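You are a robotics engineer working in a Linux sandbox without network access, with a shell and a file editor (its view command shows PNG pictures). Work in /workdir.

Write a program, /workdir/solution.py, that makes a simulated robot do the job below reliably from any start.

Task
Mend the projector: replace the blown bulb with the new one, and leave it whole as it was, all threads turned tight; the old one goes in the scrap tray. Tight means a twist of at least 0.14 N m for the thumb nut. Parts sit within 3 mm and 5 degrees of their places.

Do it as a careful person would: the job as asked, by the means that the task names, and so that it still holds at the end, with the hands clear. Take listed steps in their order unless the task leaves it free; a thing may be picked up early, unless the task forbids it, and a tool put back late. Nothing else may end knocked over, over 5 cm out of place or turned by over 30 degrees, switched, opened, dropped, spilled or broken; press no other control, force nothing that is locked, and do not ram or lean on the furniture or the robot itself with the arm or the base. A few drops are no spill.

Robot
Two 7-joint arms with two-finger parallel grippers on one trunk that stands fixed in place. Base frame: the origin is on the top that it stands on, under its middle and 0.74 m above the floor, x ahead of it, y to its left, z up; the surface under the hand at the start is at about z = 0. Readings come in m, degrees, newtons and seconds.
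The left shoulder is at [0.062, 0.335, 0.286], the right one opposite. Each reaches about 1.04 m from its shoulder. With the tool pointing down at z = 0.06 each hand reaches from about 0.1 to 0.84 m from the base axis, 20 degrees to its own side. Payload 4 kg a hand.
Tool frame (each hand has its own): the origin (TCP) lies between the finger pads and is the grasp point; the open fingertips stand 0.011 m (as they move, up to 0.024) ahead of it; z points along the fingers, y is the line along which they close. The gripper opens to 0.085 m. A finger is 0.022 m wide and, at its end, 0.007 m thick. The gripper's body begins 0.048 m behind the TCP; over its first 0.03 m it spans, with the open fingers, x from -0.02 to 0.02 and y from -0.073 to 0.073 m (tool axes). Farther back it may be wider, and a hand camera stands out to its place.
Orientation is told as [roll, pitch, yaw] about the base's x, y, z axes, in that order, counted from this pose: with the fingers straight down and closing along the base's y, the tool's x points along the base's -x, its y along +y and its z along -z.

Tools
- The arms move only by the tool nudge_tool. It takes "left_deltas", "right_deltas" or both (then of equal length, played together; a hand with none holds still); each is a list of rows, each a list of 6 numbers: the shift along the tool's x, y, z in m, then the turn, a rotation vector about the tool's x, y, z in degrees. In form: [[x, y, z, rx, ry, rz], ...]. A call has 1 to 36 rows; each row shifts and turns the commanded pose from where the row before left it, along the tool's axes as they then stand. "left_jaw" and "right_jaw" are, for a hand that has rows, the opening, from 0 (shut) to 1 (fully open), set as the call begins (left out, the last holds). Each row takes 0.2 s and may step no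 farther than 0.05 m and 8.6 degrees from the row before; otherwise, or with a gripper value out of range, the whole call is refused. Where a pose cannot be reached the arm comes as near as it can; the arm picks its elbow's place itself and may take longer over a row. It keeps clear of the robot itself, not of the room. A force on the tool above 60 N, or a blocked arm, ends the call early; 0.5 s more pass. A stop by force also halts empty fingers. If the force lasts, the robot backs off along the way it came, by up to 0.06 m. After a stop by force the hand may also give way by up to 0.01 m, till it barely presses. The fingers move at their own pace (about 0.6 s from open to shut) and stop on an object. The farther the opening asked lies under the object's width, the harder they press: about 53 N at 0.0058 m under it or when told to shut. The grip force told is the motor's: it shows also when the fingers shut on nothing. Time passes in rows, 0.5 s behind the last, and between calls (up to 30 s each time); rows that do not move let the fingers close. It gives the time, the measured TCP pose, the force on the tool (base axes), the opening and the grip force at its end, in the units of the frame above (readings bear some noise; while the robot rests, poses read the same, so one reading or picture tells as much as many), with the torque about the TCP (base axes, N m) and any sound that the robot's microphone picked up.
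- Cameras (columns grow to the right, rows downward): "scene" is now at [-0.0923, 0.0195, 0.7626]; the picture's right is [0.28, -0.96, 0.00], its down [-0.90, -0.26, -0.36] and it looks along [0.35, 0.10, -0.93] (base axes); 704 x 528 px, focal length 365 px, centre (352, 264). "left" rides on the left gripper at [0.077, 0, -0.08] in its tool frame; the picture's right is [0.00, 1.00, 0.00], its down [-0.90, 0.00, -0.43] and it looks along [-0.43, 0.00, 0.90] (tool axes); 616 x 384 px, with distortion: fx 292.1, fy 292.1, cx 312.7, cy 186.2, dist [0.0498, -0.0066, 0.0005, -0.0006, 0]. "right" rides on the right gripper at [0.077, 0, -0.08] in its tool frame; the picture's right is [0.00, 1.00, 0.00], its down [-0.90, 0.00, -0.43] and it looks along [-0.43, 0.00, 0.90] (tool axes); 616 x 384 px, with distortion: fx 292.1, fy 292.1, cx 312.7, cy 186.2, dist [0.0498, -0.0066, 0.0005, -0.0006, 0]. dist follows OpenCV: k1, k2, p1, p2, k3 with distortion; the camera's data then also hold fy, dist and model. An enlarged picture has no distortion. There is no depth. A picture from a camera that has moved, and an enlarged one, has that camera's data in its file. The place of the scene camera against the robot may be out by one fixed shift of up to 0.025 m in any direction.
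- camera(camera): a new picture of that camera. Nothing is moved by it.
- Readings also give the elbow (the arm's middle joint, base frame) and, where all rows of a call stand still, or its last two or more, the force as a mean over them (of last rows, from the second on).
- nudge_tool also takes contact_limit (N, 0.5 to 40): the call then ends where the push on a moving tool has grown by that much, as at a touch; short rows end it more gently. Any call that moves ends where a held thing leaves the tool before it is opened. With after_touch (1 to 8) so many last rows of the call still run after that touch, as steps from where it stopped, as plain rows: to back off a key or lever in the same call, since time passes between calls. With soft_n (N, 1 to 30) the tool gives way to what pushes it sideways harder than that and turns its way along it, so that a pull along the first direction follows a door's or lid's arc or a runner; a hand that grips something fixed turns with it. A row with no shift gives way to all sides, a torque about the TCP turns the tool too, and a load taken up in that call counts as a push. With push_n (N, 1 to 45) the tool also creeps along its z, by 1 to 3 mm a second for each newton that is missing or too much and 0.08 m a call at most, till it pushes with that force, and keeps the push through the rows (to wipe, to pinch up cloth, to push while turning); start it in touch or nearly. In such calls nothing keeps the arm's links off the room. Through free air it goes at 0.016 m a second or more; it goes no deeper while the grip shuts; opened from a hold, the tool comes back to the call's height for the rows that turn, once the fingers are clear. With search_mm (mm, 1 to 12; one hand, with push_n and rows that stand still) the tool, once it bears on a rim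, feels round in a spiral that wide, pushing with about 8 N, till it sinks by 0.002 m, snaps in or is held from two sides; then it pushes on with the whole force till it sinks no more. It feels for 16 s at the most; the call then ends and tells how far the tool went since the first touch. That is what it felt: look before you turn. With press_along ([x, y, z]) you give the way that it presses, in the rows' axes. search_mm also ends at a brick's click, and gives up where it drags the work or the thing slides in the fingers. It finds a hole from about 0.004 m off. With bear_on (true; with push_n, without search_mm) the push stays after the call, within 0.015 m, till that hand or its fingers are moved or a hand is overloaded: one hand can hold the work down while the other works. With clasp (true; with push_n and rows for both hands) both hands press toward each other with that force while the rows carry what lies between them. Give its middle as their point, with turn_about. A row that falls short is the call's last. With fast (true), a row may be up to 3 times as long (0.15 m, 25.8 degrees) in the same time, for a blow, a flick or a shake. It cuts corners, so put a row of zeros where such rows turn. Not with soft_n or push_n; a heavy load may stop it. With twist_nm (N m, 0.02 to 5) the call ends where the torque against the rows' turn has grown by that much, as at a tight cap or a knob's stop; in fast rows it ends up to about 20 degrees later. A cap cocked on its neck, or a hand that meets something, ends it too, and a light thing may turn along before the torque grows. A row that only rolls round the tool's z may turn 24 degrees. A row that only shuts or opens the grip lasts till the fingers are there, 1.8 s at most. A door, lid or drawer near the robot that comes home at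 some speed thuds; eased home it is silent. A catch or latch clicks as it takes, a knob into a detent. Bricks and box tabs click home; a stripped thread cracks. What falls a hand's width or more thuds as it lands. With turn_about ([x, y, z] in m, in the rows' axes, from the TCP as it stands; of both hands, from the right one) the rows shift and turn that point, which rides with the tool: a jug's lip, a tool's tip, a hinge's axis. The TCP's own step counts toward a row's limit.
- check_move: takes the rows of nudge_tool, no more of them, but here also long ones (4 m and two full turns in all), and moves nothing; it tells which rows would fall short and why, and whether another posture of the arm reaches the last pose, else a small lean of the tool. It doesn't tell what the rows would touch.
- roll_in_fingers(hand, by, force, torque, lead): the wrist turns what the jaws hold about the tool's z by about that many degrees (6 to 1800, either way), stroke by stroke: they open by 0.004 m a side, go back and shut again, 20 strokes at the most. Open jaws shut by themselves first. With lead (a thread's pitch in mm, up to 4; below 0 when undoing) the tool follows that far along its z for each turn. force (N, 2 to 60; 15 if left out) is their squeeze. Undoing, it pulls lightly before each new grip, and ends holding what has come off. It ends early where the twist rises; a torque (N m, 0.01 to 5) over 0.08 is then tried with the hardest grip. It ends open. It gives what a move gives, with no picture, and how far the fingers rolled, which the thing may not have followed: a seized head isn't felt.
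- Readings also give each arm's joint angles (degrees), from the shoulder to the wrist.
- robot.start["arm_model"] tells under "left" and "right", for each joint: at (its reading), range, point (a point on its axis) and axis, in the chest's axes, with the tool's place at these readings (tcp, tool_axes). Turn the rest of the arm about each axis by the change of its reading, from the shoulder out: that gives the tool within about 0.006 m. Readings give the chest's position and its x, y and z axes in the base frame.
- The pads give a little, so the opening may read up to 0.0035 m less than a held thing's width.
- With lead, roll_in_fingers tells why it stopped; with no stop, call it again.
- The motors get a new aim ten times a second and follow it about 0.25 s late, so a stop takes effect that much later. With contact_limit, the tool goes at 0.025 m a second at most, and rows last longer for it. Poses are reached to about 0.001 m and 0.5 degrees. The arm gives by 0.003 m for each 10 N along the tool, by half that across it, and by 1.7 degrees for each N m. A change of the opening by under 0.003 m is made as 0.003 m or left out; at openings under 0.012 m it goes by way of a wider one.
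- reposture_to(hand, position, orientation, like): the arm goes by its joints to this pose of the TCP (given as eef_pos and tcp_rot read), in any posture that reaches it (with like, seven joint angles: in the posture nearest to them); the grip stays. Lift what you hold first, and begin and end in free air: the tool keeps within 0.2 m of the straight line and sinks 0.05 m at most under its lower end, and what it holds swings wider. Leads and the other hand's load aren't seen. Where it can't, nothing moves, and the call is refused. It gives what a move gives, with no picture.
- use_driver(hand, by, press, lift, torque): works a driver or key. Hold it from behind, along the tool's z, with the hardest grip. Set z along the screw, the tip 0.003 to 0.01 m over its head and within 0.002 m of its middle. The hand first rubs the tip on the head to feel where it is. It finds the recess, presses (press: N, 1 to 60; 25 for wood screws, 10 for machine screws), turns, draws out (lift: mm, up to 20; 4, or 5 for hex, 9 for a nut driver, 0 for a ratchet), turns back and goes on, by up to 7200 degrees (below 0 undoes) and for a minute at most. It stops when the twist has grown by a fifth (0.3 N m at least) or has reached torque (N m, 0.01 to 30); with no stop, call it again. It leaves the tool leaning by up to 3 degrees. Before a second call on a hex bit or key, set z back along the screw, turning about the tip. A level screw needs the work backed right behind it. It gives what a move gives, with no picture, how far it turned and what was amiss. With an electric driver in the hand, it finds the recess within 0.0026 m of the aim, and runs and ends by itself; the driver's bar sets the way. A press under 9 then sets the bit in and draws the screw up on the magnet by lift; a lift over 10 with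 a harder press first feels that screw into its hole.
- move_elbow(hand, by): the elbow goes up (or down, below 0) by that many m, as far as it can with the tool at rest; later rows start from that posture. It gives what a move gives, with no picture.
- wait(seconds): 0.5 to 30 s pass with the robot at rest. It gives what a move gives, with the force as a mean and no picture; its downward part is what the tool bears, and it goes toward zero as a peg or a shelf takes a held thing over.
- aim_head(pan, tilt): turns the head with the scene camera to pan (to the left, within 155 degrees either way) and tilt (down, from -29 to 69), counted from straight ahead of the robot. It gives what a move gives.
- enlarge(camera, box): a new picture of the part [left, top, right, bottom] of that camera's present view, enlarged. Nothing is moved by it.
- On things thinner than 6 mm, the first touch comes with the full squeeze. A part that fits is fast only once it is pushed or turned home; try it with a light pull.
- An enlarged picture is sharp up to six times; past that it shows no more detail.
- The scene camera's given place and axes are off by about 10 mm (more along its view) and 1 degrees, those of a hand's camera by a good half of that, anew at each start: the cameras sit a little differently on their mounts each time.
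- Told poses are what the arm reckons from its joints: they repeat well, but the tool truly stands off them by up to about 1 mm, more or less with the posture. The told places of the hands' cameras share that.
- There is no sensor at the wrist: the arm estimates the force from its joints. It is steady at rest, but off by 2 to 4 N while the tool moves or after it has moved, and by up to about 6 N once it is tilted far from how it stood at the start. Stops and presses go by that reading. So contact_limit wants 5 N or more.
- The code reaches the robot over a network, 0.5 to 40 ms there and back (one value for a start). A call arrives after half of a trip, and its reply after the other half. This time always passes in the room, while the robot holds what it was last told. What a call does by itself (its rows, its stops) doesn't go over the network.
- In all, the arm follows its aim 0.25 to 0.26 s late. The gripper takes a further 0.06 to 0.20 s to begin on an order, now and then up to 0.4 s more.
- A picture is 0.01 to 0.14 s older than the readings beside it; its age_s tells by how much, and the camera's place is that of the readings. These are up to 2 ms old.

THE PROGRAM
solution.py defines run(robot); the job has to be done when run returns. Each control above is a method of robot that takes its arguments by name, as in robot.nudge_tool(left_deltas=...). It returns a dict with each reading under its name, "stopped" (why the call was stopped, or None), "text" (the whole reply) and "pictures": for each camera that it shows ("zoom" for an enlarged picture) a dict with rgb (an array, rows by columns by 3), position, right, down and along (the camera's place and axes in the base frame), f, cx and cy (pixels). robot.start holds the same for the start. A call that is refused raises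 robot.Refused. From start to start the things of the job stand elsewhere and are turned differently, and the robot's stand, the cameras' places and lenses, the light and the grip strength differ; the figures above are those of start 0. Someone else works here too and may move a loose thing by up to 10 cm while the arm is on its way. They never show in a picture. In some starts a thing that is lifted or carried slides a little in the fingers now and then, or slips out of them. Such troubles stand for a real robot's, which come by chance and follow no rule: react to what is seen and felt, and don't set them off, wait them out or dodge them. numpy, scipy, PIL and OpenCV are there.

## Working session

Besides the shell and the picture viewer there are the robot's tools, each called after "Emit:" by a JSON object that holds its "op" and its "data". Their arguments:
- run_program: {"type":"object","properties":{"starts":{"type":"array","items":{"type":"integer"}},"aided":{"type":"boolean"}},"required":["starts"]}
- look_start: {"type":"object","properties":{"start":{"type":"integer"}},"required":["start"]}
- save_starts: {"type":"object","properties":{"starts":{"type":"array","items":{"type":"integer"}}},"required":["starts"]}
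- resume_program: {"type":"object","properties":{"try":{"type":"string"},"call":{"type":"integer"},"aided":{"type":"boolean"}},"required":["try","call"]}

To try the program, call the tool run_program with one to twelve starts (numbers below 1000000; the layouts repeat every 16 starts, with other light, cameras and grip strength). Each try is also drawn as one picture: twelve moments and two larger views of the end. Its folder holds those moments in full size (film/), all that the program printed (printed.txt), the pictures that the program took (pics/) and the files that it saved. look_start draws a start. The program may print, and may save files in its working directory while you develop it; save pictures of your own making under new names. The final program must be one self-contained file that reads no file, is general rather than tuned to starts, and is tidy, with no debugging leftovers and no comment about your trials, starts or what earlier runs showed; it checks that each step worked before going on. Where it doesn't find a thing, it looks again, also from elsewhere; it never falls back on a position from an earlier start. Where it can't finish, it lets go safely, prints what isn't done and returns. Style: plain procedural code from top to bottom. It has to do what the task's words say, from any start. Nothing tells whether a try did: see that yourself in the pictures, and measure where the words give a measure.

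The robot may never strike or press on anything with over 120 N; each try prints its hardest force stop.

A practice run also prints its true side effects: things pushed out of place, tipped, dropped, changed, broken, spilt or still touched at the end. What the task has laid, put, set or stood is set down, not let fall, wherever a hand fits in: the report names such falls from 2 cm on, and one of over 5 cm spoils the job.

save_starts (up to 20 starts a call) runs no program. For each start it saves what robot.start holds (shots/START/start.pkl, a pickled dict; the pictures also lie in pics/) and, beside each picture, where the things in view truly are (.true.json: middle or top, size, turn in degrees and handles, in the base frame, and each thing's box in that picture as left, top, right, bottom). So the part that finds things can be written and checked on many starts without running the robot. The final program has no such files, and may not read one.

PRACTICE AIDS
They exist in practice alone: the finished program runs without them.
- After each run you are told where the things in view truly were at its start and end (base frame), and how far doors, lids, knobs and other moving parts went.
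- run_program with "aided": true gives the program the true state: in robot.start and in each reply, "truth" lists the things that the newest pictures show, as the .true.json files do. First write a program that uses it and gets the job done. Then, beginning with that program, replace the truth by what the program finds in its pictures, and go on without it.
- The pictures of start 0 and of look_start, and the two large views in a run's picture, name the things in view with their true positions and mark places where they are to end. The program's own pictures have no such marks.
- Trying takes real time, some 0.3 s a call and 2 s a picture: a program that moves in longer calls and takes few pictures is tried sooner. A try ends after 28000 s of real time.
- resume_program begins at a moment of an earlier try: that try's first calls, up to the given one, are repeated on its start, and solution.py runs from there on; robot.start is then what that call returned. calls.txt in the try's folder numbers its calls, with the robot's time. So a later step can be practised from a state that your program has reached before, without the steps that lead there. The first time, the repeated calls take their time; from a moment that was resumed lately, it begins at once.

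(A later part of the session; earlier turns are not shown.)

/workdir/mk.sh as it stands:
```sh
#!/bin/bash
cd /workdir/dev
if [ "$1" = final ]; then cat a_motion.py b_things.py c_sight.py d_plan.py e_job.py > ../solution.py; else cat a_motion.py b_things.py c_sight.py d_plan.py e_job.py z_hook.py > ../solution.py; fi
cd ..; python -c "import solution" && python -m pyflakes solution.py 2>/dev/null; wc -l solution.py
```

```bash
cd /workdir && ./mk.sh final && cp solution.py /tmp/final_v4.py && md5sum solution.py && grep -n -i "truth\|pickle\|open(\|hook" solution.py | head; cat dev/e_job.py
```

```text
1972 solution.py
b18b7f88acfbfa86d44441faba08cb79  solution.py


# ----------------------------------------------------------------------------- going places


def travel(hand, pose, width=None):
    """Take a hand, with what it holds, through free air to a pose; the other one goes to rest first.
    If the jaws are to be set to a width, they travel at the narrower of the two openings."""
    if rig["hand"] != hand:
        retire()
        rig["hand"] = hand
        set_projector(rig["projector by"].get(hand, where["projector"]))
    if width and width < reading(hand, "gripper_width") - 0.002:
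        set_jaws(hand, width)
    gear, load = gripper_balls(float(reading(hand, "gripper_width"))), rig["load"]
    if load:
        gear = np.r_[gear, load_balls(load["name"], load["hold"])]
    try:
        stops = route(hand, pose, gear)
        for first, second in zip(stops, stops[1:]):
            for joints in np.linspace(first, second, int(np.abs(second - first).sum() / 150) + 2)[1:]:
                reposture(hand, links(hand, joints)[2], joints)
    except (NoWay, rig["robot"].Refused):
        rig["failed postures"][hand].append(posture(hand, pose))
        raise
    if width:
        set_jaws(hand, width)


def retire():
    if rig["hand"]:
        travel(rig["hand"], rest_pose(rig["hand"]))
        rig["hand"] = None


def true_up(hand, pose):
    """A short move to a pose; a hand that is not where it was sent reckons it from where it is."""
    if distance(measured(hand), aim(hand)) > 0.0012:
        rig["aim"][hand] = measured(hand)
    if np.abs(row_between(aim(hand), pose) / [0.0002, 0.0002, 0.0002, 0.2, 0.2, 0.2]).max() > 1:
        move(hand, pose)


def feel_down(hand, height, force, stride):
    """Go straight down to a height. Returns how far above it a touch stopped the hand, or None."""
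    goal = raised(aim(hand), height - aim(hand)[2, 3])
    if not move(hand, goal, stride=stride, contact_limit=force):
        return None
    return aim(hand)[2, 3] - height


def heard(sound):
    return sound in rig["now"]["text"]


# ----------------------------------------------------------------------------- looking about


def set_projector(pose):
    where["projector"] = pose
    where.update({name: home(name) for name in mounted})


def survey():
    """Find the things and map the room from the poses of rest."""
    retire()
    earlier = {}
    for hand in SIDE:
        behind = shift(-0.05) @ rest_pose(hand)
        reposture(hand, behind, posture(hand, behind))
        earlier[hand] = look(hand)
        move(hand, rest_pose(hand))
    command("aim_head", pan=0, tilt=69)
    views = {camera: look(camera) for camera in ("left", "right", "scene")}
    where.clear()
    for name in ("projector", "tray", "holder", "new bulb"):
        found = [(view, seek(view, name)) for view in views.values()]
        found = [(likeness(view, name, pose) - (view["camera"] == "scene"), pose)
                 for view, pose in found if pose is not None]
        if found:
            where[name] = max(found, key=lambda match: match[0])[1]
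        elif name == "projector":
            raise RuntimeError("the projector isn't in sight")
    set_projector(where["projector"])
    seen = seek(views["scene"], "projector")
    if seen is not None:
        rig["camera error"]["scene"][:3] += (where["projector"] - seen)[:3, 3] @ views["scene"]["mount"][:3, :3]
    map_room(views, earlier)


def circle_projector(hand):
    """Pictures of the projector from all round."""
    around, gear, views = surroundings(hand), gripper_balls(FULL_OPENING), []
    for swing, along, height in ((120, 1, 0.235), (40, -1, 0.3), (-40, 1, 0.3), (-120, -1, 0.235)):
        point = apply(where["projector"], [0.045 * along, 0, height])
        poses = [tool_pose(point, outward(hand, point) + swing + more) for more in (0, 25, -25)]
        pose = min(poses, key=lambda pose: effort(around, pose, gear))
        if effort(around, pose, gear) < np.inf:
            travel(hand, pose, FULL_OPENING)
            views.append(look(hand))
    if not views:
        raise RuntimeError("the %s hand has no room above the projector" % hand)
    return views


def calibrate(hand):
    """Learn how a hand's camera sits on its mount, and where that hand finds the projector."""
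    views = circle_projector(hand)
    found = [matches(view, "projector") for view in views]
    found = [best[0][1] for best in found if best and best[0][0] > SURE]
    if len(found) < 3:
        raise RuntimeError("the %s hand has too few views of the projector" % hand)
    middle = np.median([row_between(found[0], pose) for pose in found], axis=0)
    rig["projector by"][hand] = fit_projector(views, found[0] @ step(middle), camera_too=True)
    set_projector(rig["projector by"][hand])


def move_projector(pose):
    change = pose @ np.linalg.inv(where["projector"])
    rig["projector by"] = {hand: change @ seen for hand, seen in rig["projector by"].items()}
    set_projector(pose)


def sight_projector(view):
    """Follow the projector if a picture shows that it has been moved."""
    before = where["projector"]
    pose = fit([view], "projector", before, before, (0.005, 0.005, 0, 0, 0, 2))
    if likeness(view, "projector", pose) < SURE / 2:
        pose = seek(view, "projector")
    if pose is None:
        pose = seek(look("scene"), "projector")
    if pose is not None and np.abs(row_between(before, pose) / [0.002, 0.002, 1, 1, 1, 2]).max() > 1:
        move_projector(pose)


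def measure_projector():
    """Take the projector's place afresh and closely, as pulling and pressing may have shifted it."""
    views = circle_projector(rig["hand"] or serving_hands("hood")[0])
    sight_projector(views[-1])
    move_projector(fit_projector(views, where["projector"], camera_too=False))


def look_down_on(spot):
    """A picture from straight above a spot, or None if no hand has room there."""
    point, around = np.r_[spot[:2], 0.25], {hand: surroundings(hand) for hand in SIDE}
    cost, hand, heading = min(
        (effort(around[hand], tool_pose(point, heading), gripper_balls(FULL_OPENING), 0) + (hand != rig["hand"]),
         hand, heading) for hand in SIDE for heading in range(0, 360, 30))
    if cost > 6:
        return None
    travel(hand, tool_pose(point, heading), FULL_OPENING)
    return look(hand)


def viewpoints(near):
    """Fresh pictures from ever more places, beginning near a point."""
    if rig["hand"]:
        yield look(rig["hand"])
    yield look_down_on(near)
    yield look("scene")
    yield look(other(rig["hand"] or "left"))
    spots = CELLS[5::20, 10::20][room["free"][5::20, 10::20] > 0]
    yield from map(look_down_on, sorted(spots, key=lambda spot: np.linalg.norm(spot[:2] - near[:2])))
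    retire()
    for pan in (60, 130, -130, -60, 0):
        command("aim_head", pan=pan, tilt=69)
        yield look("scene")


def examine(name):
    """Look at a nut or the hood slantwise from several sides, to learn which way up it is."""
    point, size = where[name][:3, 3], np.linalg.norm(SHAPES[name]["half"])
    gear, height, tours = gripper_balls(FULL_OPENING), 0.11 + size, {}
    for hand in SIDE:
        around, others, tours[hand] = surroundings(hand), surroundings(hand, name), []
        for side in outward(hand, point) + np.array([-135, -45, 45, 135]):
            poses = [tool_pose(point, side + more) @ shift(back, 0, -up) for more in (0, 25, -25)
                     for back, up in ((0.8 * height - 0.01, height), (0.4 * height, height + 0.06),
                                      (0, height + 0.06))]
            costs = [effort(around, pose, gear, 0) + index % 3 + 6 * hidden(others, pose, point)
                     for index, pose in enumerate(poses)]
            if min(costs) < 6:
                tours[hand].append(poses[np.argmin(costs)])
    hand, views = max(SIDE, key=lambda hand: len(tours[hand]) + 0.5 * (hand == rig["hand"])), []
    for pose in tours[hand]:
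        travel(hand, pose, FULL_OPENING)
        views.append(look_closer(look(hand), point, min(4, 0.12 / size)))
    pose = attitude_seen(views, name, point) if views else None
    if pose is None or taken(name, pose):
        doubt(name)
        raise RuntimeError("what looked like the %s is something else" % name)
    where[name] = pose


def find(name):
    """Search for a thing whose place isn't known."""
    if name in where:
        return
    for view in filter(None, viewpoints(rig["last seen"].get(name, where["projector"])[:3, 3])):
        pose = seek(view, name)
        if pose is not None:
            where[name] = pose
            if name == "hood" or name in NUTS:
                examine(name)
            return
    rig["false leads"].pop(name, None)
    raise RuntimeError("the %s can't be found" % name)


def lose(name):
    mounted.discard(name)
    if name in where:
        rig["last seen"][name] = where.pop(name)


def doubt(name):
    """Give up a thing's place; a place that has been given up twice is ruled out."""
    rig["false leads"].setdefault(name, []).append(where[name])
    lose(name)


def screened(hand, name):
    """Whether a known thing hides some of a nut or a bulb from a hand's camera."""
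    others, points = surroundings(hand, name), where[name][:3, 3] + box((-0.008, 0.008), (-0.008, 0.008), (0.005,))
    return SHAPES[name]["round"] and any(hidden(others, measured(hand), point) for point in points)


def sight(view, name):
    """Take a thing's place afresh from a near picture. Returns how it has moved.
    If it can't be made out because something stands in front of it, its place holds."""
    before = where[name]
    if name in mounted:
        sight_projector(view)
        if SHAPES[name] is NUT and likeness(view, name, raised(home(name), rig["rise"][name])) < SURE / 3:
            lose(name)
            raise RuntimeError("the %s isn't on its post" % name)
        return where[name] @ np.linalg.inv(before)
    pose = fit_resting([view], name, before)
    expected = likeness(view, name, pose, lead=0) + (0.15 if distance(pose, before) < 0.006 else 0.05)
    score, pose = max([(expected, pose)] + matches(view, name, like=before), key=lambda match: match[0])
    if score < SURE:
        if screened(view["camera"], name):
            return np.eye(4)
        doubt(name)
        raise RuntimeError("the %s isn't where it was" % name)
    if not SHAPES[name]["round"] and pose[:3, 0] @ before[:3, 0] < 0:
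        pose = pose @ HALF_TURN
    elif SHAPES[name]["round"] and abs(pose[2, 2]) > 0.8:
        pose = shift(*(pose - before)[:3, 3]) @ before
    where[name] = pose
    return pose @ np.linalg.inv(before)


def review(view):
    """Refine the places of the tray and the holder, where a picture shows them from near."""
    for name in {"tray", "holder"} & set(where):
        if distance(camera_pose(view), where[name]) < 0.35:
            pose = fit_resting([view], name, where[name])
            if likeness(view, name, pose) > SURE:
                where[name] = pose


# ----------------------------------------------------------------------------- taking and setting down

SQUEEZE = 0.006


def give_up_grip(name):
    """Rise from a grip that has failed. Its posture is shunned from now on, and a loose thing is sought anew."""
    rig["failed postures"][rig["hand"]].append(reading(rig["hand"], "joint angles"))
    recover()
    if name not in mounted:
        lose(name)


def push_clear(name):
    """Push a cornered thing into the open with the shut fingertips."""
    push = plan_push(name)
    if push is None:
        return doubt(name)
    hand, start, stroke = push
    travel(hand, raised(start, HOVER), SHUT)
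    if feel_down(hand, start[2, 3], 10, 0.01) is None:
        move(hand, stroke @ aim(hand), stride=0.004, contact_limit=12)
        where[name] = stroke @ where[name]
    give_up_grip(name)


def way_to_take(name, destination):
    """The plan for taking a thing. Where there is none, a loose thing is pushed clear for the next try."""
    try:
        return plan(name, destination)
    except NoWay:
        if name not in mounted:
            push_clear(name)
        raise


def reach(name, choose):
    """Bring the open fingers round a thing, in the way (hand, width, tool pose) that choose gives."""
    for _ in range(5):
        find(name)
        hand, width, tool = choose()
        travel(hand, raised(tool, HOVER), width + SLACK)
        view = look(hand)
        goal = sight(view, name) @ tool
        review(view)
        if (distance(goal, tool) < 0.015 and np.linalg.norm(row_between(goal, tool)[3:]) < 10
                and effort(surroundings(hand, name), goal, gripper_balls(width + SLACK)) < np.inf):
            break
    else:
        raise RuntimeError("the %s doesn't stay in its place" % name)
    true_up(hand, raised(goal, HOVER))
    short = feel_down(hand, goal[2, 3], 10, 0.01)
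    if short is not None and short > 0.003:
        give_up_grip(name)
        raise RuntimeError("the fingers met something %.0f mm above the %s" % (1000 * short, name))
    true_up(hand, goal)
    return hand, width


def grasp(hand, name, width, squeeze=SQUEEZE):
    opening = set_jaws(hand, width - squeeze)
    if not -0.0045 < opening - width < 0.003:
        give_up_grip(name)
        raise RuntimeError("the fingers closed to %.1f mm on the %s" % (1000 * opening, name))


def lift(hand, name, width):
    """Take up what the fingers grip; from here on it is the hand's load."""
    start, pose, was_mounted = aim(hand), where[name], name in mounted
    rig["load"] = {"name": name, "hand": hand, "width": width, "hold": hold_in(measured(hand), name, width)}
    lose(name)
    if move(hand, raised(start, lift_for(name)), stride=0.005, contact_limit=15):
        move(hand, start, stride=0.005, contact_limit=15)
        let_go(pose)
        if was_mounted:
            mounted.add(name)
        raise RuntimeError("the %s sticks" % name)
    watch_load()


def watch_load():
    """Check that the load is still there; of the hood, see how far it has slid down in the fingers."""
    load = rig["load"]
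    name, hand = load["name"], load["hand"]
    if reading(hand, "gripper_width") < load["width"] - 0.0045:
        raise RuntimeError("the %s has slipped out" % name)
    if name == "hood":
        view, tool = look(hand), measured(hand)
        slid = [raised(tool @ load["hold"], -slide) for slide in np.arange(0, 0.034, 0.002)]
        pose = max(slid, key=lambda pose: likeness(view, name, pose))
        load["hold"] = np.linalg.inv(tool) @ fit([view], name, pose, pose, (0.003, 0.001, 0.006, 0.5, 3, 0.5))


def pick_up(name, destination):
    hand, width = reach(name, lambda: way_to_take(name, destination))
    grasp(hand, name, width, squeeze=width if name in NUTS else SQUEEZE)
    lift(hand, name, width)


def bring(destination):
    """Carry the load to above the best of the goals at a destination, and return that goal."""
    load = rig["load"]
    name, hand = load["name"], load["hand"]
    start = raised(aim(hand), -lift_for(name))
    _, goal = best_goal(surroundings(hand, name), name, load["width"], load["hold"], start, destination(name))
    if goal is None:
        raise RuntimeError("there is no room to put the %s down" % name)
    travel(hand, raised(goal @ np.linalg.inv(load["hold"]), lift_for(name)))
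    return goal


def lower(goal):
    """Lower the load to its goal till it touches. Returns how far above the goal it came to rest."""
    watch_load()
    load = rig["load"]
    hand, tool = load["hand"], goal @ np.linalg.inv(load["hold"])
    for height, force, stride in ((0.015, 8, 0.005), (-0.008, 6, 0.002)):
        above = aim(hand)[2, 3] - tool[2, 3]
        if above > height:
            true_up(hand, raised(tool, above))
            if feel_down(hand, tool[2, 3] + height, force, stride) is not None:
                break
    watch_load()
    return (measured(hand) @ load["hold"])[2, 3] - goal[2, 3]


def let_go(pose):
    """Open the fingers and rise clear; the load is now at this pose."""
    load, rig["load"] = rig["load"], None
    where[load["name"]] = pose
    set_jaws(load["hand"], load["width"] + SLACK)
    move(load["hand"], raised(aim(load["hand"]), HOVER), stride=0.015)


def at_rest(name, pose):
    """The pose in which a thing comes to rest when it is let go at this one."""
    attitude = shift(*-pose[:3, 3]) @ pose
    if SHAPES[name]["round"] and abs(pose[2, 2]) < 0.95:
        attitude = turn("z", bearing(pose[:3, 2])) @ turn("y", 90)
    return shift(*pose[:2, 3], ground(name, pose[:3, 3])) @ grounded(name, attitude)


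def set_on_table():
    name, hand = rig["load"]["name"], rig["load"]["hand"]
    goal = bring(to_table)
    if lower(goal) > 0.02:
        rig["bad spots"].append(goal[:2, 3])
        raise RuntimeError("something is in the way of the %s on the table" % name)
    let_go(at_rest(name, goal))
    sight(look(hand), name)


def clear_away(name):
    """See to it that a part is off the projector and rests on the table."""
    find(name)
    if name in mounted or within("projector", where[name][:3, 3], 0.118, 0.075, 0.0235):
        pick_up(name, to_table)
        set_on_table()


def stand_up(name):
    """See to it that a part stands upright, where a hand that reaches the projector can take it from above."""
    for _ in range(5):
        find(name)
        around = {hand: surroundings(hand, name) for hand in serving_hands(name)}
        if upright(where[name]) and roomy_grips(around, name, grips(name, where[name])):
            return
        pick_up(name, to_table)
        set_on_table()
        lose(name)
    raise RuntimeError("the %s won't stand" % name)


# ----------------------------------------------------------------------------- the nuts

TIGHT = 0.2


def nut_grip(name, heading):
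    return top_grip(name, raised(home(name), rig["rise"][name]), heading)


def turning_room(name):
    """The hand with the widest room to turn a nut, and the two headings at the ends of that room."""
    gear, options = gripper_balls(NUT["width"] + 0.009), []
    for hand in SIDE:
        around = surroundings(hand, name)
        headings = outward(hand, home(name)[:3, 3]) + np.arange(-150, 151, 10)
        costs = np.array([effort(around, nut_grip(name, heading), gear) for heading in headings])
        for first, count in itertools.product(range(len(headings)), (21, 17, 13, 9, 5)):
            arc = costs[first:first + count]
            if len(arc) == count:
                options.append((arc.max() + 40 / count + 0.3 * (hand != rig["hand"]), hand,
                                headings[first], headings[first + count - 1]))
    cost, hand, low, high = min(options)
    if cost == np.inf:
        raise RuntimeError("no hand has room to turn the " + name)
    return hand, low, high


def reach_nut(name, sign):
    """Bring the open fingers round a nut, wound back for a stroke; returns the hand and the stroke."""
    hand, low, high = turning_room(name)
    reach(name, lambda: (hand, NUT["width"], nut_grip(name, (low + high) / 2)))
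    spin(hand, -sign * (high - low) / 2, width=NUT["width"] + 0.009)
    return hand, sign * (high - low)


def wind_back(hand, name, stroke):
    spin(hand, -stroke, width=NUT["width"] + 0.009)
    true_up(hand, nut_grip(name, bearing(aim(hand)[:3, 0])))


def comes_off(hand):
    """Pull lightly at what the fingers grip, to feel whether it follows."""
    start, before = aim(hand), measured(hand)[2, 3]
    move(hand, raised(start, 0.003))
    follows = measured(hand)[2, 3] - before > 0.002
    move(hand, start)
    return follows


def take_nut_off(name):
    if name not in mounted:
        return clear_away(name)
    hand, stroke = reach_nut(name, -1)
    turned_by = rig["rise"][name] / PITCH * 360
    while turned_by < 4000:
        grasp(hand, name, NUT["width"], squeeze=NUT["width"])
        rise = min(rig["rise"][name] - stroke / 360 * PITCH, THREAD)
        spin(hand, stroke, advance=rig["rise"][name] - rise)
        rig["rise"][name], turned_by = rise, turned_by - stroke
        if turned_by > 2100 and comes_off(hand):
            where[name] = raised(home(name), THREAD)
            lift(hand, name, NUT["width"])
            set_on_table()
            return
        wind_back(hand, name, stroke)
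    raise RuntimeError("the %s doesn't come off" % name)


def resists(hand):
    """Turn a nut on by a short stroke. Returns whether it withstood the twist that makes it tight."""
    start = aim(hand)
    reply = command("roll_in_fingers", hand=hand, by=40, force=25, torque=TIGHT, lead=1000 * PITCH)
    rig["aim"][hand] = measured(hand)
    set_jaws(hand, NUT["width"] + 0.009)
    true_up(hand, start)
    return "torque asked" in (reply["stopped"] or "")


def seated(hand, name):
    """Feel with the fingertips whether the top of a nut is as low as it should be."""
    top = home(name)[2, 3] + NUT["half"][2] + fingertip(0.013)
    move(hand, raised(aim(hand), top + 0.012 - aim(hand)[2, 3]), stride=0.015)
    set_jaws(hand, 0.013)
    feel_down(hand, top - 0.005, 6, 0.002)
    above = measured(hand)[2, 3] - top
    move(hand, raised(aim(hand), HOVER), stride=0.015)
    return abs(above) < 0.003


def tighten(name):
    """Run a nut down with a soft grip till it resists, then pull it tight with a firm grip till the
    fingers slide on it. Returns whether it sits tight on the hood."""
    hand, stroke = reach_nut(name, 1)
    turned_by = (THREAD - rig["rise"][name]) / PITCH * 360
    while turned_by < 4000:
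        grasp(hand, name, NUT["width"], squeeze=0.004)
        rise = max(rig["rise"][name] - stroke / 360 * PITCH, 0)
        move(hand, raised(aim(hand), -0.001))
        spin(hand, stroke, advance=rig["rise"][name] - rise)
        rig["rise"][name], turned_by = rise, turned_by + stroke
        wind_back(hand, name, stroke)
        if turned_by > 2400 and resists(hand) and resists(hand):
            grasp(hand, name, NUT["width"], squeeze=NUT["width"])
            spin(hand, 40)
            set_jaws(hand, NUT["width"] + 0.009)
            return seated(hand, name)
    move(hand, raised(aim(hand), HOVER), stride=0.015)
    return False


def screw_on(name):
    put_on(name)
    if not tighten(name):
        take_nut_off(name)
        raise RuntimeError("the %s didn't run down its thread" % name)


# ----------------------------------------------------------------------------- the hood and the bulbs


def in_tray(name):
    return name in where and within("tray", where[name][:3, 3], 0.058, 0.043) and where[name][2, 3] < 0.028


def pull_out(hand, name):
    """Pull at a bulb, a little harder each time, till its socket lets go."""
    start, unloaded = aim(hand), reading(hand, "wrist_force")[2]
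    hold = hold_in(measured(hand), name, BULB["width"])
    for height in np.arange(0.004, 0.033, 0.004):
        move(hand, raised(start, height), stride=0.002)
        if heard("pop") or (height > 0.01 and unloaded - reading(hand, "wrist_force")[2] < 7):
            mounted.discard(name)
            where[name] = measured(hand) @ hold
            return
    move(hand, start, stride=0.002)
    raise RuntimeError("the %s sticks in its socket" % name)


def scrap(name):
    """See to it that the old bulb, from its socket or from wherever it lies, comes to lie in the tray."""
    for _ in range(4):
        find("tray")
        view = look_down_on(where["tray"][:3, 3])
        if view:
            sight(view, "tray")
        if name not in mounted:
            lose(name)
        find(name)
        if in_tray(name):
            return
        hand, width = reach(name, lambda: way_to_take(name, to_tray))
        grasp(hand, name, width, squeeze=width)
        if distance(where[name], home(name)) < 0.01:
            pull_out(hand, name)
        lift(hand, name, width)
        goal = bring(to_tray)
        moved = sight(look(hand), "tray") @ goal
        if lower(moved if distance(moved, goal) < 0.012 else bring(to_tray)) > 0.02:
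            raise RuntimeError("the %s met something above the tray" % name)
        let_go(at_rest(name, moved))
    raise RuntimeError("the %s doesn't stay in the tray" % name)


def feel_for_hole(goal, radius):
    """Feel about with the load for the way in. Returns the goal, shifted to where the load sank."""
    hand = rig["load"]["hand"]
    down, before = aim(hand)[:3, :3].T @ [0, 0, -1], measured(hand)[2, 3]
    command("nudge_tool", **{hand + "_deltas": [[0.0] * 6]}, push_n=8, search_mm=radius,
            press_along=down.round(3).tolist())
    rig["aim"][hand] = measured(hand)
    if before - measured(hand)[2, 3] < 0.002:
        move(hand, raised(aim(hand), 0.003))
        return goal
    return shift(*(measured(hand) @ rig["load"]["hold"] - goal)[:2, 3]) @ goal


def press_home(hand):
    """Press the bulb down till it snaps in; if that isn't heard, try it with a light pull."""
    set_jaws(hand, 0)
    for _ in range(14):
        move(hand, raised(aim(hand), -0.002))
        snapped = heard("snap")
        if snapped or reading(hand, "wrist_force")[2] > 49:
            break
    move(hand, raised(aim(hand), measured(hand)[2, 3] - aim(hand)[2, 3]))
    if not snapped and comes_off(hand):
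        raise RuntimeError("the bulb hasn't snapped in")


def put_on(name):
    """Put a part in its place on the projector."""
    if name in mounted:
        return
    stand_up(name)
    measure_projector()
    pick_up(name, to_projector)
    goal = bring(to_projector)
    if SHAPES[name] is NUT:
        goal, rig["rise"][name] = raised(goal, THREAD), THREAD
    allowed, above = 0.0095 if name == "new bulb" else 0.0035, lower(goal)
    for radius, doubtful in ((4, 0.0008 if name in NUTS else allowed), (4, allowed), (6, allowed)):
        if above > doubtful:
            goal = feel_for_hole(goal, radius)
            above = lower(goal)
    if not (-0.003 if name in NUTS else -0.005) < above < allowed:
        raise RuntimeError("the %s stands %.0f mm off its place" % (name, 1000 * above))
    if name == "new bulb":
        press_home(rig["load"]["hand"])
    let_go(home(name))
    mounted.add(name)


# ----------------------------------------------------------------------------- the job


def recover():
    """After a trouble: rise clear, and set down what the hand still holds, to be looked at afresh."""
    hand, load = rig["hand"], rig["load"]
    if hand is None:
        return
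    command("wait", seconds=1.0)
    rig["aim"][hand] = measured(hand)
    opening = float(reading(hand, "gripper_width"))
    if load and opening < load["width"] - 0.0045:
        rig["last seen"][load["name"]] = measured(hand) @ load["hold"]
        rig["load"] = load = None
    if not load and reading(hand, "grasp_force") > 5:
        set_jaws(hand, opening + SLACK)
    around, gear = surroundings(hand), gripper_balls(opening)
    for height in np.arange(0, 0.13, 0.02):
        joints = posture(hand, raised(aim(hand), height + 0.02))
        if joints is None or gaps(around, joints, gear).min() > 0.08:
            break
    move(hand, raised(aim(hand), height), stride=0.01, contact_limit=20)
    if load:
        set_on_table()
        lose(load["name"])


def let_go_here():
    """Lower a load that can't be taken anywhere onto what is under it."""
    if rig["load"]:
        hand = rig["load"]["hand"]
        feel_down(hand, 0.0, 8, 0.005)
        let_go(measured(hand) @ rig["load"]["hold"])


def attempt(action, *arguments):
    """Carry out a step, beginning it anew after each trouble. Returns whether it got done."""
    for count in range(12):
        try:
            if count:
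                recover()
            action(*arguments)
            return True
        except (RuntimeError, ValueError, LookupError, rig["robot"].Refused) as trouble:
            print("Trouble:", trouble)
    return False


STEPS = [
    ("find the projector", survey),
    ("set the left camera", calibrate, "left"),
    ("set the right camera", calibrate, "right"),
    ("find the things", survey),
    ("stand the new bulb up", stand_up, "new bulb"),
    ("take the front nut off", take_nut_off, "front nut"),
    ("take the rear nut off", take_nut_off, "rear nut"),
    ("take the hood off", clear_away, "hood"),
    ("lay the old bulb in the tray", scrap, "old bulb"),
    ("push the new bulb in", put_on, "new bulb"),
    ("put the hood on", put_on, "hood"),
    ("screw the front nut tight", screw_on, "front nut"),
    ("screw the rear nut tight", screw_on, "rear nut"),
    ("see that the old bulb is still in the tray", scrap, "old bulb"),
    ("take the hands away", retire)]


def run(robot):
    rig.update({"robot": robot, "now": robot.start, "hand": None, "load": None, "cast": {}, "false leads": {},
                "last seen": {}, "projector by": {}, "bad spots": [], "rise": {"front nut": 0.0, "rear nut": 0.0},
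                "failed postures": {hand: [] for hand in SIDE},
                "camera error": {camera: np.zeros(6) for camera in ("left", "right", "scene")}})
    rig["aim"] = {hand: measured(hand) for hand in SIDE}
    mounted.clear()
    mounted.update(("front nut", "rear nut", "hood", "old bulb"))
    for index, (_, action, *arguments) in enumerate(STEPS):
        if not attempt(action, *arguments):
            if not attempt(recover):
                attempt(let_go_here)
            attempt(retire)
            print("Not done:", "; ".join(what for what, *_ in STEPS[index:-1]))
            return
    print("The projector is mended.")
```

Emit:
{"op": "run_program", "data": {"starts": [205,206,207,208,209,210,211,212,213,214,215,216]}}

```text
start 205: the program ran to its end; ended at 1232 s after 571 calls; force stops 0; side effects: none; picture: runs/039_start205/film.png
truly, at the start (base frame, m): lamp hood middle [0.2, 0.185, 0.113], turned 90.0 degrees; new bulb middle [0.295, 0.493, 0.013], turned -49.0 degrees; thumb nut middle [0.22, 0.14, 0.155], turned 90.0 degrees; thumb nut middle [0.18, 0.23, 0.155], turned 90.0 degrees; proj scrap top [0.198, -0.143, 0.004], turned 103.0 degrees; slide projector middle [0.2, 0.136, 0.08], turned 90.0 degrees; scrap tray middle [0.198, -0.143, 0.014], turned 103.0 degrees; bulb holder middle [0.21, 0.395, 0.009], turned 90.0 degrees
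truly, at the end (base frame, m): lamp hood middle [0.2, 0.185, 0.113], turned 90.0 degrees; new bulb middle [0.199, 0.193, 0.108], turned 26.0 degrees; thumb nut middle [0.22, 0.14, 0.155], turned -178.0 degrees; thumb nut middle [0.179, 0.23, 0.155], turned 101.0 degrees; blown bulb middle [0.212, -0.128, 0.017], turned -48.0 degrees; proj scrap top [0.198, -0.143, 0.004], turned 103.0 degrees
The projector is mended.

start 206: the program ran to its end; ended at 1299 s after 608 calls; force stops 0; side effects: none; picture: runs/039_start206/film.png
truly, at the start (base frame, m): lamp hood middle [0.15, 0.135, 0.113], turned 90.0 degrees; new bulb middle [0.286, 0.324, 0.013], turned -83.0 degrees; thumb nut middle [0.17, 0.09, 0.155], turned 90.0 degrees; thumb nut middle [0.13, 0.18, 0.155], turned 90.0 degrees; proj scrap top [0.228, -0.203, 0.004], turned 64.0 degrees; slide projector middle [0.15, 0.086, 0.08], turned 90.0 degrees
truly, at the end (base frame, m): lamp hood middle [0.151, 0.134, 0.113], turned 90.0 degrees; thumb nut middle [0.17, 0.09, 0.155], turned 118.0 degrees; thumb nut middle [0.13, 0.18, 0.155], turned 32.0 degrees; blown bulb middle [0.236, -0.191, 0.017], turned 147.0 degrees; proj scrap top [0.228, -0.203, 0.004], turned 64.0 degrees
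Trouble: the left hand stopped: stopped in row 9 (left hand): the held thing left the tool; the commanded pose is now the measured one
The projector is mended.

start 207: the program ran to its end; ended at 1385 s after 580 calls; force stops 0; side effects: none; picture: runs/039_start207/film.png
truly, at the start (base frame, m): lamp hood middle [0.15, -0.035, 0.113], turned -90.0 degrees; new bulb middle [0.224, -0.21, 0.013], turned 5.0 degrees; thumb nut middle [0.13, 0.01, 0.155], turned -90.0 degrees; thumb nut middle [0.17, -0.08, 0.155], turned -90.0 degrees; proj scrap top [0.26, 0.287, 0.004], turned -101.0 degrees; leaflet middle [0.47, -0.071, 0.133], turned -110.0 degrees
truly, at the end (base frame, m): lamp hood middle [0.15, -0.035, 0.113], turned -90.0 degrees; new bulb middle [0.15, -0.043, 0.108], turned 71.0 degrees; thumb nut middle [0.13, 0.01, 0.155], turned 129.0 degrees; thumb nut middle [0.17, -0.08, 0.155], turned 118.0 degrees; blown bulb middle [0.263, 0.261, 0.017], turned -170.0 degrees; proj scrap top [0.26, 0.287, 0.004], turned -101.0 degrees
The projector is mended.

start 208: the program ran to its end; ended at 677 s after 330 calls; force stops 0; side effects: none; picture: runs/039_start208/film.png
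truly, at the start (base frame, m): lamp hood middle [0.15, -0.035, 0.113], turned -90.0 degrees; new bulb middle [0.045, -0.24, 0.013], turned 155.0 degrees; thumb nut middle [0.13, 0.01, 0.155], turned -90.0 degrees; thumb nut middle [0.17, -0.08, 0.155], turned -90.0 degrees; proj scrap top [0.249, 0.281, 0.004], turned -81.0 degrees; leaflet middle [0.405, -0.066, 0.133], turned -97.0 degrees
truly, at the end (base frame, m): lamp hood middle [0.15, -0.035, 0.113], turned -90.0 degrees; new bulb middle [0.361, -0.349, 0.03], turned -49.0 degrees; thumb nut middle [0.13, 0.01, 0.161], turned -33.0 degrees; thumb nut middle [0.17, -0.08, 0.155], turned -90.0 degrees; proj scrap top [0.249, 0.281, 0.004], turned -81.0 degrees
Trouble: the right hand stopped: stopped in row 8 (right hand): the held thing left the tool; the commanded pose is now the measured one
Trouble: the front nut sticks
Trouble: the front nut sticks
Trouble: the front nut sticks
Trouble: the front nut sticks
Trouble: the front nut sticks
Trouble: the front nut sticks
Trouble: the front nut sticks
Trouble: the front nut sticks
Trouble: the front nut sticks
Trouble: the front nut sticks
Trouble: the front nut sticks
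Not done: take the front nut off; take the rear nut off; take the hood off; lay the old bulb in the tray; push the new bulb in; put the hood on; screw the front nut tight; screw the rear nut tight; see that the old bulb is still in the tray

start 209: the program ran to its end; ended at 1356 s after 603 calls; force stops 0; side effects: none; picture: runs/039_start209/film.png
truly, at the start (base frame, m): lamp hood middle [0.15, 0.135, 0.113], turned 90.0 degrees; new bulb middle [0.283, 0.121, 0.013], turned -54.0 degrees; thumb nut middle [0.17, 0.09, 0.155], turned 90.0 degrees; thumb nut middle [0.13, 0.18, 0.155], turned 90.0 degrees; proj scrap top [0.161, -0.178, 0.004], turned 95.0 degrees; slide projector middle [0.15, 0.086, 0.08], turned 90.0 degrees
truly, at the end (base frame, m): lamp hood middle [0.15, 0.135, 0.113], turned 91.0 degrees; new bulb middle [0.15, 0.143, 0.108], turned -169.0 degrees; thumb nut middle [0.17, 0.09, 0.155], turned 82.0 degrees; thumb nut middle [0.13, 0.18, 0.155], turned 12.0 degrees; blown bulb middle [0.175, -0.165, 0.016], turned -69.0 degrees; proj scrap top [0.161, -0.178, 0.004], turned 95.0 degrees
The projector is mended.

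start 210: the program ran to its end; ended at 1308 s after 590 calls; force stops 0; side effects: none; picture: runs/039_start210/film.png
truly, at the start (base frame, m): lamp hood middle [0.15, 0.135, 0.113], turned 90.0 degrees; new bulb middle [0.3, 0.177, 0.013], turned 114.0 degrees; thumb nut middle [0.17, 0.09, 0.155], turned 90.0 degrees; thumb nut middle [0.13, 0.18, 0.155], turned 90.0 degrees; proj scrap top [0.064, -0.166, 0.004], turned 99.0 degrees; bulb holder middle [0.16, 0.345, 0.009], turned 90.0 degrees; slide projector middle [0.15, 0.086, 0.08], turned 90.0 degrees
truly, at the end (base frame, m): lamp hood middle [0.15, 0.134, 0.113], turned 91.0 degrees; new bulb middle [0.15, 0.143, 0.108], turned -26.0 degrees; thumb nut middle [0.17, 0.09, 0.155], turned 151.0 degrees; thumb nut middle [0.13, 0.18, 0.155], turned 8.0 degrees; blown bulb middle [0.078, -0.166, 0.017], turned 91.0 degrees; proj scrap top [0.064, -0.166, 0.004], turned 99.0 degrees
The projector is mended.

start 211: the program ran to its end; ended at 1409 s after 588 calls; force stops 0; side effects: none; picture: runs/039_start211/film.png
truly, at the start (base frame, m): lamp hood middle [0.15, -0.035, 0.113], turned -90.0 degrees; new bulb middle [0.234, -0.215, 0.013], turned -104.0 degrees; thumb nut middle [0.13, 0.01, 0.155], turned -90.0 degrees; thumb nut middle [0.17, -0.08, 0.155], turned -90.0 degrees; proj scrap top [0.276, 0.303, 0.004], turned -79.0 degrees; leaflet middle [0.431, -0.133, 0.133], turned -103.0 degrees; scrap tray middle [0.276, 0.303, 0.014], turned -79.0 degrees; slide projector middle [0.15, 0.014, 0.08], turned -90.0 degrees
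truly, at the end (base frame, m): lamp hood middle [0.15, -0.034, 0.113], turned -90.0 degrees; new bulb middle [0.15, -0.043, 0.108], turned 8.0 degrees; thumb nut middle [0.13, 0.01, 0.155], turned -12.0 degrees; thumb nut middle [0.17, -0.08, 0.155], turned -103.0 degrees; blown bulb middle [0.277, 0.289, 0.017], turned 170.0 degrees; proj scrap top [0.276, 0.303, 0.004], turned -79.0 degrees
The projector is mended.

start 212: the program ran to its end; ended at 1368 s after 576 calls; force stops 0; side effects: none; picture: runs/039_start212/film.png
truly, at the start (base frame, m): lamp hood middle [0.15, -0.035, 0.113], turned -90.0 degrees; new bulb middle [0.004, -0.144, 0.013], turned 100.0 degrees; thumb nut middle [0.13, 0.01, 0.155], turned -90.0 degrees; thumb nut middle [0.17, -0.08, 0.155], turned -90.0 degrees; proj scrap top [0.211, 0.302, 0.004], turned -66.0 degrees; leaflet middle [0.482, -0.09, 0.133], turned -109.0 degrees; scrap tray middle [0.211, 0.302, 0.014], turned -66.0 degrees; slide projector middle [0.15, 0.014, 0.08], turned -90.0 degrees
truly, at the end (base frame, m): lamp hood middle [0.15, -0.035, 0.113], turned -90.0 degrees; new bulb middle [0.15, -0.043, 0.108], turned 90.0 degrees; thumb nut middle [0.13, 0.01, 0.155], turned 156.0 degrees; thumb nut middle [0.17, -0.08, 0.155], turned 111.0 degrees; blown bulb middle [0.224, 0.294, 0.017], turned -130.0 degrees; proj scrap top [0.211, 0.302, 0.004], turned -66.0 degrees
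The projector is mended.

start 213: the program ran to its end; ended at 1301 s after 595 calls; force stops 0; side effects: none; picture: runs/039_start213/film.png
truly, at the start (base frame, m): lamp hood middle [0.15, 0.135, 0.113], turned 90.0 degrees; new bulb middle [0.229, 0.41, 0.013], turned 51.0 degrees; thumb nut middle [0.17, 0.09, 0.155], turned 90.0 degrees; thumb nut middle [0.13, 0.18, 0.155], turned 90.0 degrees; proj scrap top [0.214, -0.192, 0.004], turned 82.0 degrees; slide projector middle [0.15, 0.086, 0.08], turned 90.0 degrees
truly, at the end (base frame, m): lamp hood middle [0.149, 0.135, 0.113], turned 91.0 degrees; new bulb middle [0.149, 0.143, 0.108], turned -21.0 degrees; thumb nut middle [0.169, 0.09, 0.155], turned 23.0 degrees; thumb nut middle [0.128, 0.18, 0.155], turned 12.0 degrees; blown bulb middle [0.216, -0.17, 0.016], turned -29.0 degrees; proj scrap top [0.214, -0.192, 0.004], turned 82.0 degrees
The projector is mended.

start 214: the program ran to its end; ended at 1376 s after 583 calls; force stops 0; side effects: none; picture: runs/039_start214/film.png
truly, at the start (base frame, m): lamp hood middle [0.15, -0.035, 0.113], turned -90.0 degrees; new bulb middle [0.273, -0.112, 0.013], turned 177.0 degrees; thumb nut middle [0.13, 0.01, 0.155], turned -90.0 degrees; thumb nut middle [0.17, -0.08, 0.155], turned -90.0 degrees; proj scrap top [0.307, 0.287, 0.004], turned -82.0 degrees; leaflet middle [0.475, -0.151, 0.133], turned -79.0 degrees; scrap tray middle [0.307, 0.287, 0.014], turned -82.0 degrees; slide projector middle [0.15, 0.014, 0.08], turned -90.0 degrees
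truly, at the end (base frame, m): lamp hood middle [0.149, -0.036, 0.113], turned -90.0 degrees; new bulb middle [0.15, -0.043, 0.108], turned -91.0 degrees; thumb nut middle [0.13, 0.01, 0.155], turned -150.0 degrees; thumb nut middle [0.17, -0.08, 0.155], turned 77.0 degrees; blown bulb middle [0.303, 0.265, 0.017], turned -11.0 degrees; proj scrap top [0.307, 0.287, 0.004], turned -82.0 degrees
The projector is mended.

start 215: the program ran to its end; ended at 1289 s after 571 calls; force stops 0; side effects: none; picture: runs/039_start215/film.png
truly, at the start (base frame, m): lamp hood middle [0.2, -0.015, 0.113], turned 90.0 degrees; new bulb middle [0.109, 0.146, 0.013], turned 90.0 degrees; thumb nut middle [0.22, -0.06, 0.155], turned 90.0 degrees; thumb nut middle [0.18, 0.03, 0.155], turned 90.0 degrees; proj scrap top [0.272, -0.321, 0.004], turned 96.0 degrees; scrap tray middle [0.272, -0.321, 0.014], turned 96.0 degrees
truly, at the end (base frame, m): lamp hood middle [0.199, -0.015, 0.113], turned 90.0 degrees; new bulb middle [0.199, -0.007, 0.108], turned -39.0 degrees; thumb nut middle [0.219, -0.06, 0.155], turned 129.0 degrees; thumb nut middle [0.179, 0.03, 0.155], turned 140.0 degrees; blown bulb middle [0.281, -0.313, 0.017], turned -49.0 degrees; proj scrap top [0.272, -0.321, 0.004], turned 96.0 degrees
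Trouble: the right hand stopped: stopped (right hand): the held thing left the tool; the commanded pose is now the measured one
The projector is mended.

start 216: the program ran to its end; ended at 1220 s after 579 calls; force stops 0; side effects: none; picture: runs/039_start216/film.png
truly, at the start (base frame, m): lamp hood middle [0.2, 0.185, 0.113], turned 90.0 degrees; new bulb middle [0.319, 0.08, 0.013], turned -147.0 degrees; thumb nut middle [0.22, 0.14, 0.155], turned 90.0 degrees; thumb nut middle [0.18, 0.23, 0.155], turned 90.0 degrees; proj scrap top [0.23, -0.156, 0.004], turned 116.0 degrees; slide projector middle [0.2, 0.136, 0.08], turned 90.0 degrees; scrap tray middle [0.23, -0.156, 0.014], turned 116.0 degrees
truly, at the end (base frame, m): lamp hood middle [0.199, 0.185, 0.113], turned 90.0 degrees; new bulb middle [0.199, 0.193, 0.108], turned -170.0 degrees; thumb nut middle [0.219, 0.14, 0.155], turned 52.0 degrees; thumb nut middle [0.178, 0.23, 0.155], turned 101.0 degrees; blown bulb middle [0.246, -0.157, 0.017], turned 90.0 degrees; proj scrap top [0.23, -0.156, 0.004], turned 116.0 degrees
The projector is mended.
```

```bash
cd /workdir && ls runs/039_start208 && wc -l runs/039_start208/calls.txt && cut -c1-260 runs/039_start208/calls.txt | sed -n 60,150p
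```

```text
calls.txt
film
film.png
pics
printed.txt
solution.py
330 runs/039_start208/calls.txt
60 93.2 s enlarge
61 93.4 s enlarge
62 93.5 s enlarge
63 93.8 s enlarge
64 94.0 s enlarge
65 94.6 s enlarge
66 95.2 s enlarge
67 106.3 s nudge_tool
68 113.0 s reposture_to
69 115.5 s reposture_to
70 116.6 s reposture_to
71 119.1 s reposture_to
72 119.8 s nudge_tool
73 119.9 s camera
74 129.8 s reposture_to
75 132.5 s reposture_to
76 134.7 s reposture_to
77 137.3 s reposture_to
78 138.4 s nudge_tool
79 145.7 s reposture_to
80 149.4 s reposture_to
81 153.0 s reposture_to
82 155.1 s reposture_to
83 155.8 s nudge_tool
84 155.8 s camera
85 157.0 s nudge_tool
86 159.9 s nudge_tool
87 161.0 s nudge_tool
88 164.0 s nudge_tool
89 172.6 s reposture_to
90 174.7 s reposture_to
91 176.4 s reposture_to
92 178.2 s reposture_to
93 180.5 s nudge_tool
94 182.9 s nudge_tool
95 184.0 s nudge_tool
96 185.5 s nudge_tool
97 185.5 s camera
98 185.8 s camera
99 195.6 s reposture_to
100 198.8 s reposture_to
101 201.9 s reposture_to
102 205.1 s reposture_to
103 206.2 s nudge_tool
104 208.2 s reposture_to
105 210.0 s reposture_to
106 211.3 s reposture_to
107 212.0 s nudge_tool
108 212.1 s camera
109 213.0 s nudge_tool
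110 215.9 s nudge_tool
111 217.1 s nudge_tool
112 220.2 s nudge_tool
113 229.8 s reposture_to
114 234.5 s reposture_to
115 236.0 s reposture_to
116 238.3 s nudge_tool
117 240.6 s nudge_tool
118 241.7 s nudge_tool
119 243.2 s nudge_tool
120 243.3 s camera
121 243.3 s camera
122 244.9 s nudge_tool
123 249.3 s reposture_to
124 252.6 s reposture_to
125 256.0 s reposture_to
126 258.4 s reposture_to
127 260.8 s reposture_to
128 261.5 s nudge_tool
129 261.5 s camera
130 264.5 s nudge_tool
131 267.0 s nudge_tool
132 267.9 s nudge_tool
133 271.8 s nudge_tool
134 276.3 s nudge_tool
135 277.2 s nudge_tool
136 281.1 s nudge_tool
137 285.4 s nudge_tool
138 286.5 s nudge_tool
139 290.6 s nudge_tool
140 294.9 s nudge_tool
141 295.8 s nudge_tool
142 299.7 s nudge_tool
143 304.2 s nudge_tool
144 305.3 s nudge_tool
145 309.3 s nudge_tool
146 313.7 s nudge_tool
147 314.4 s nudge_tool
148 315.5 s nudge_tool
149 319.4 s nudge_tool
150 323.8 s nudge_tool
```

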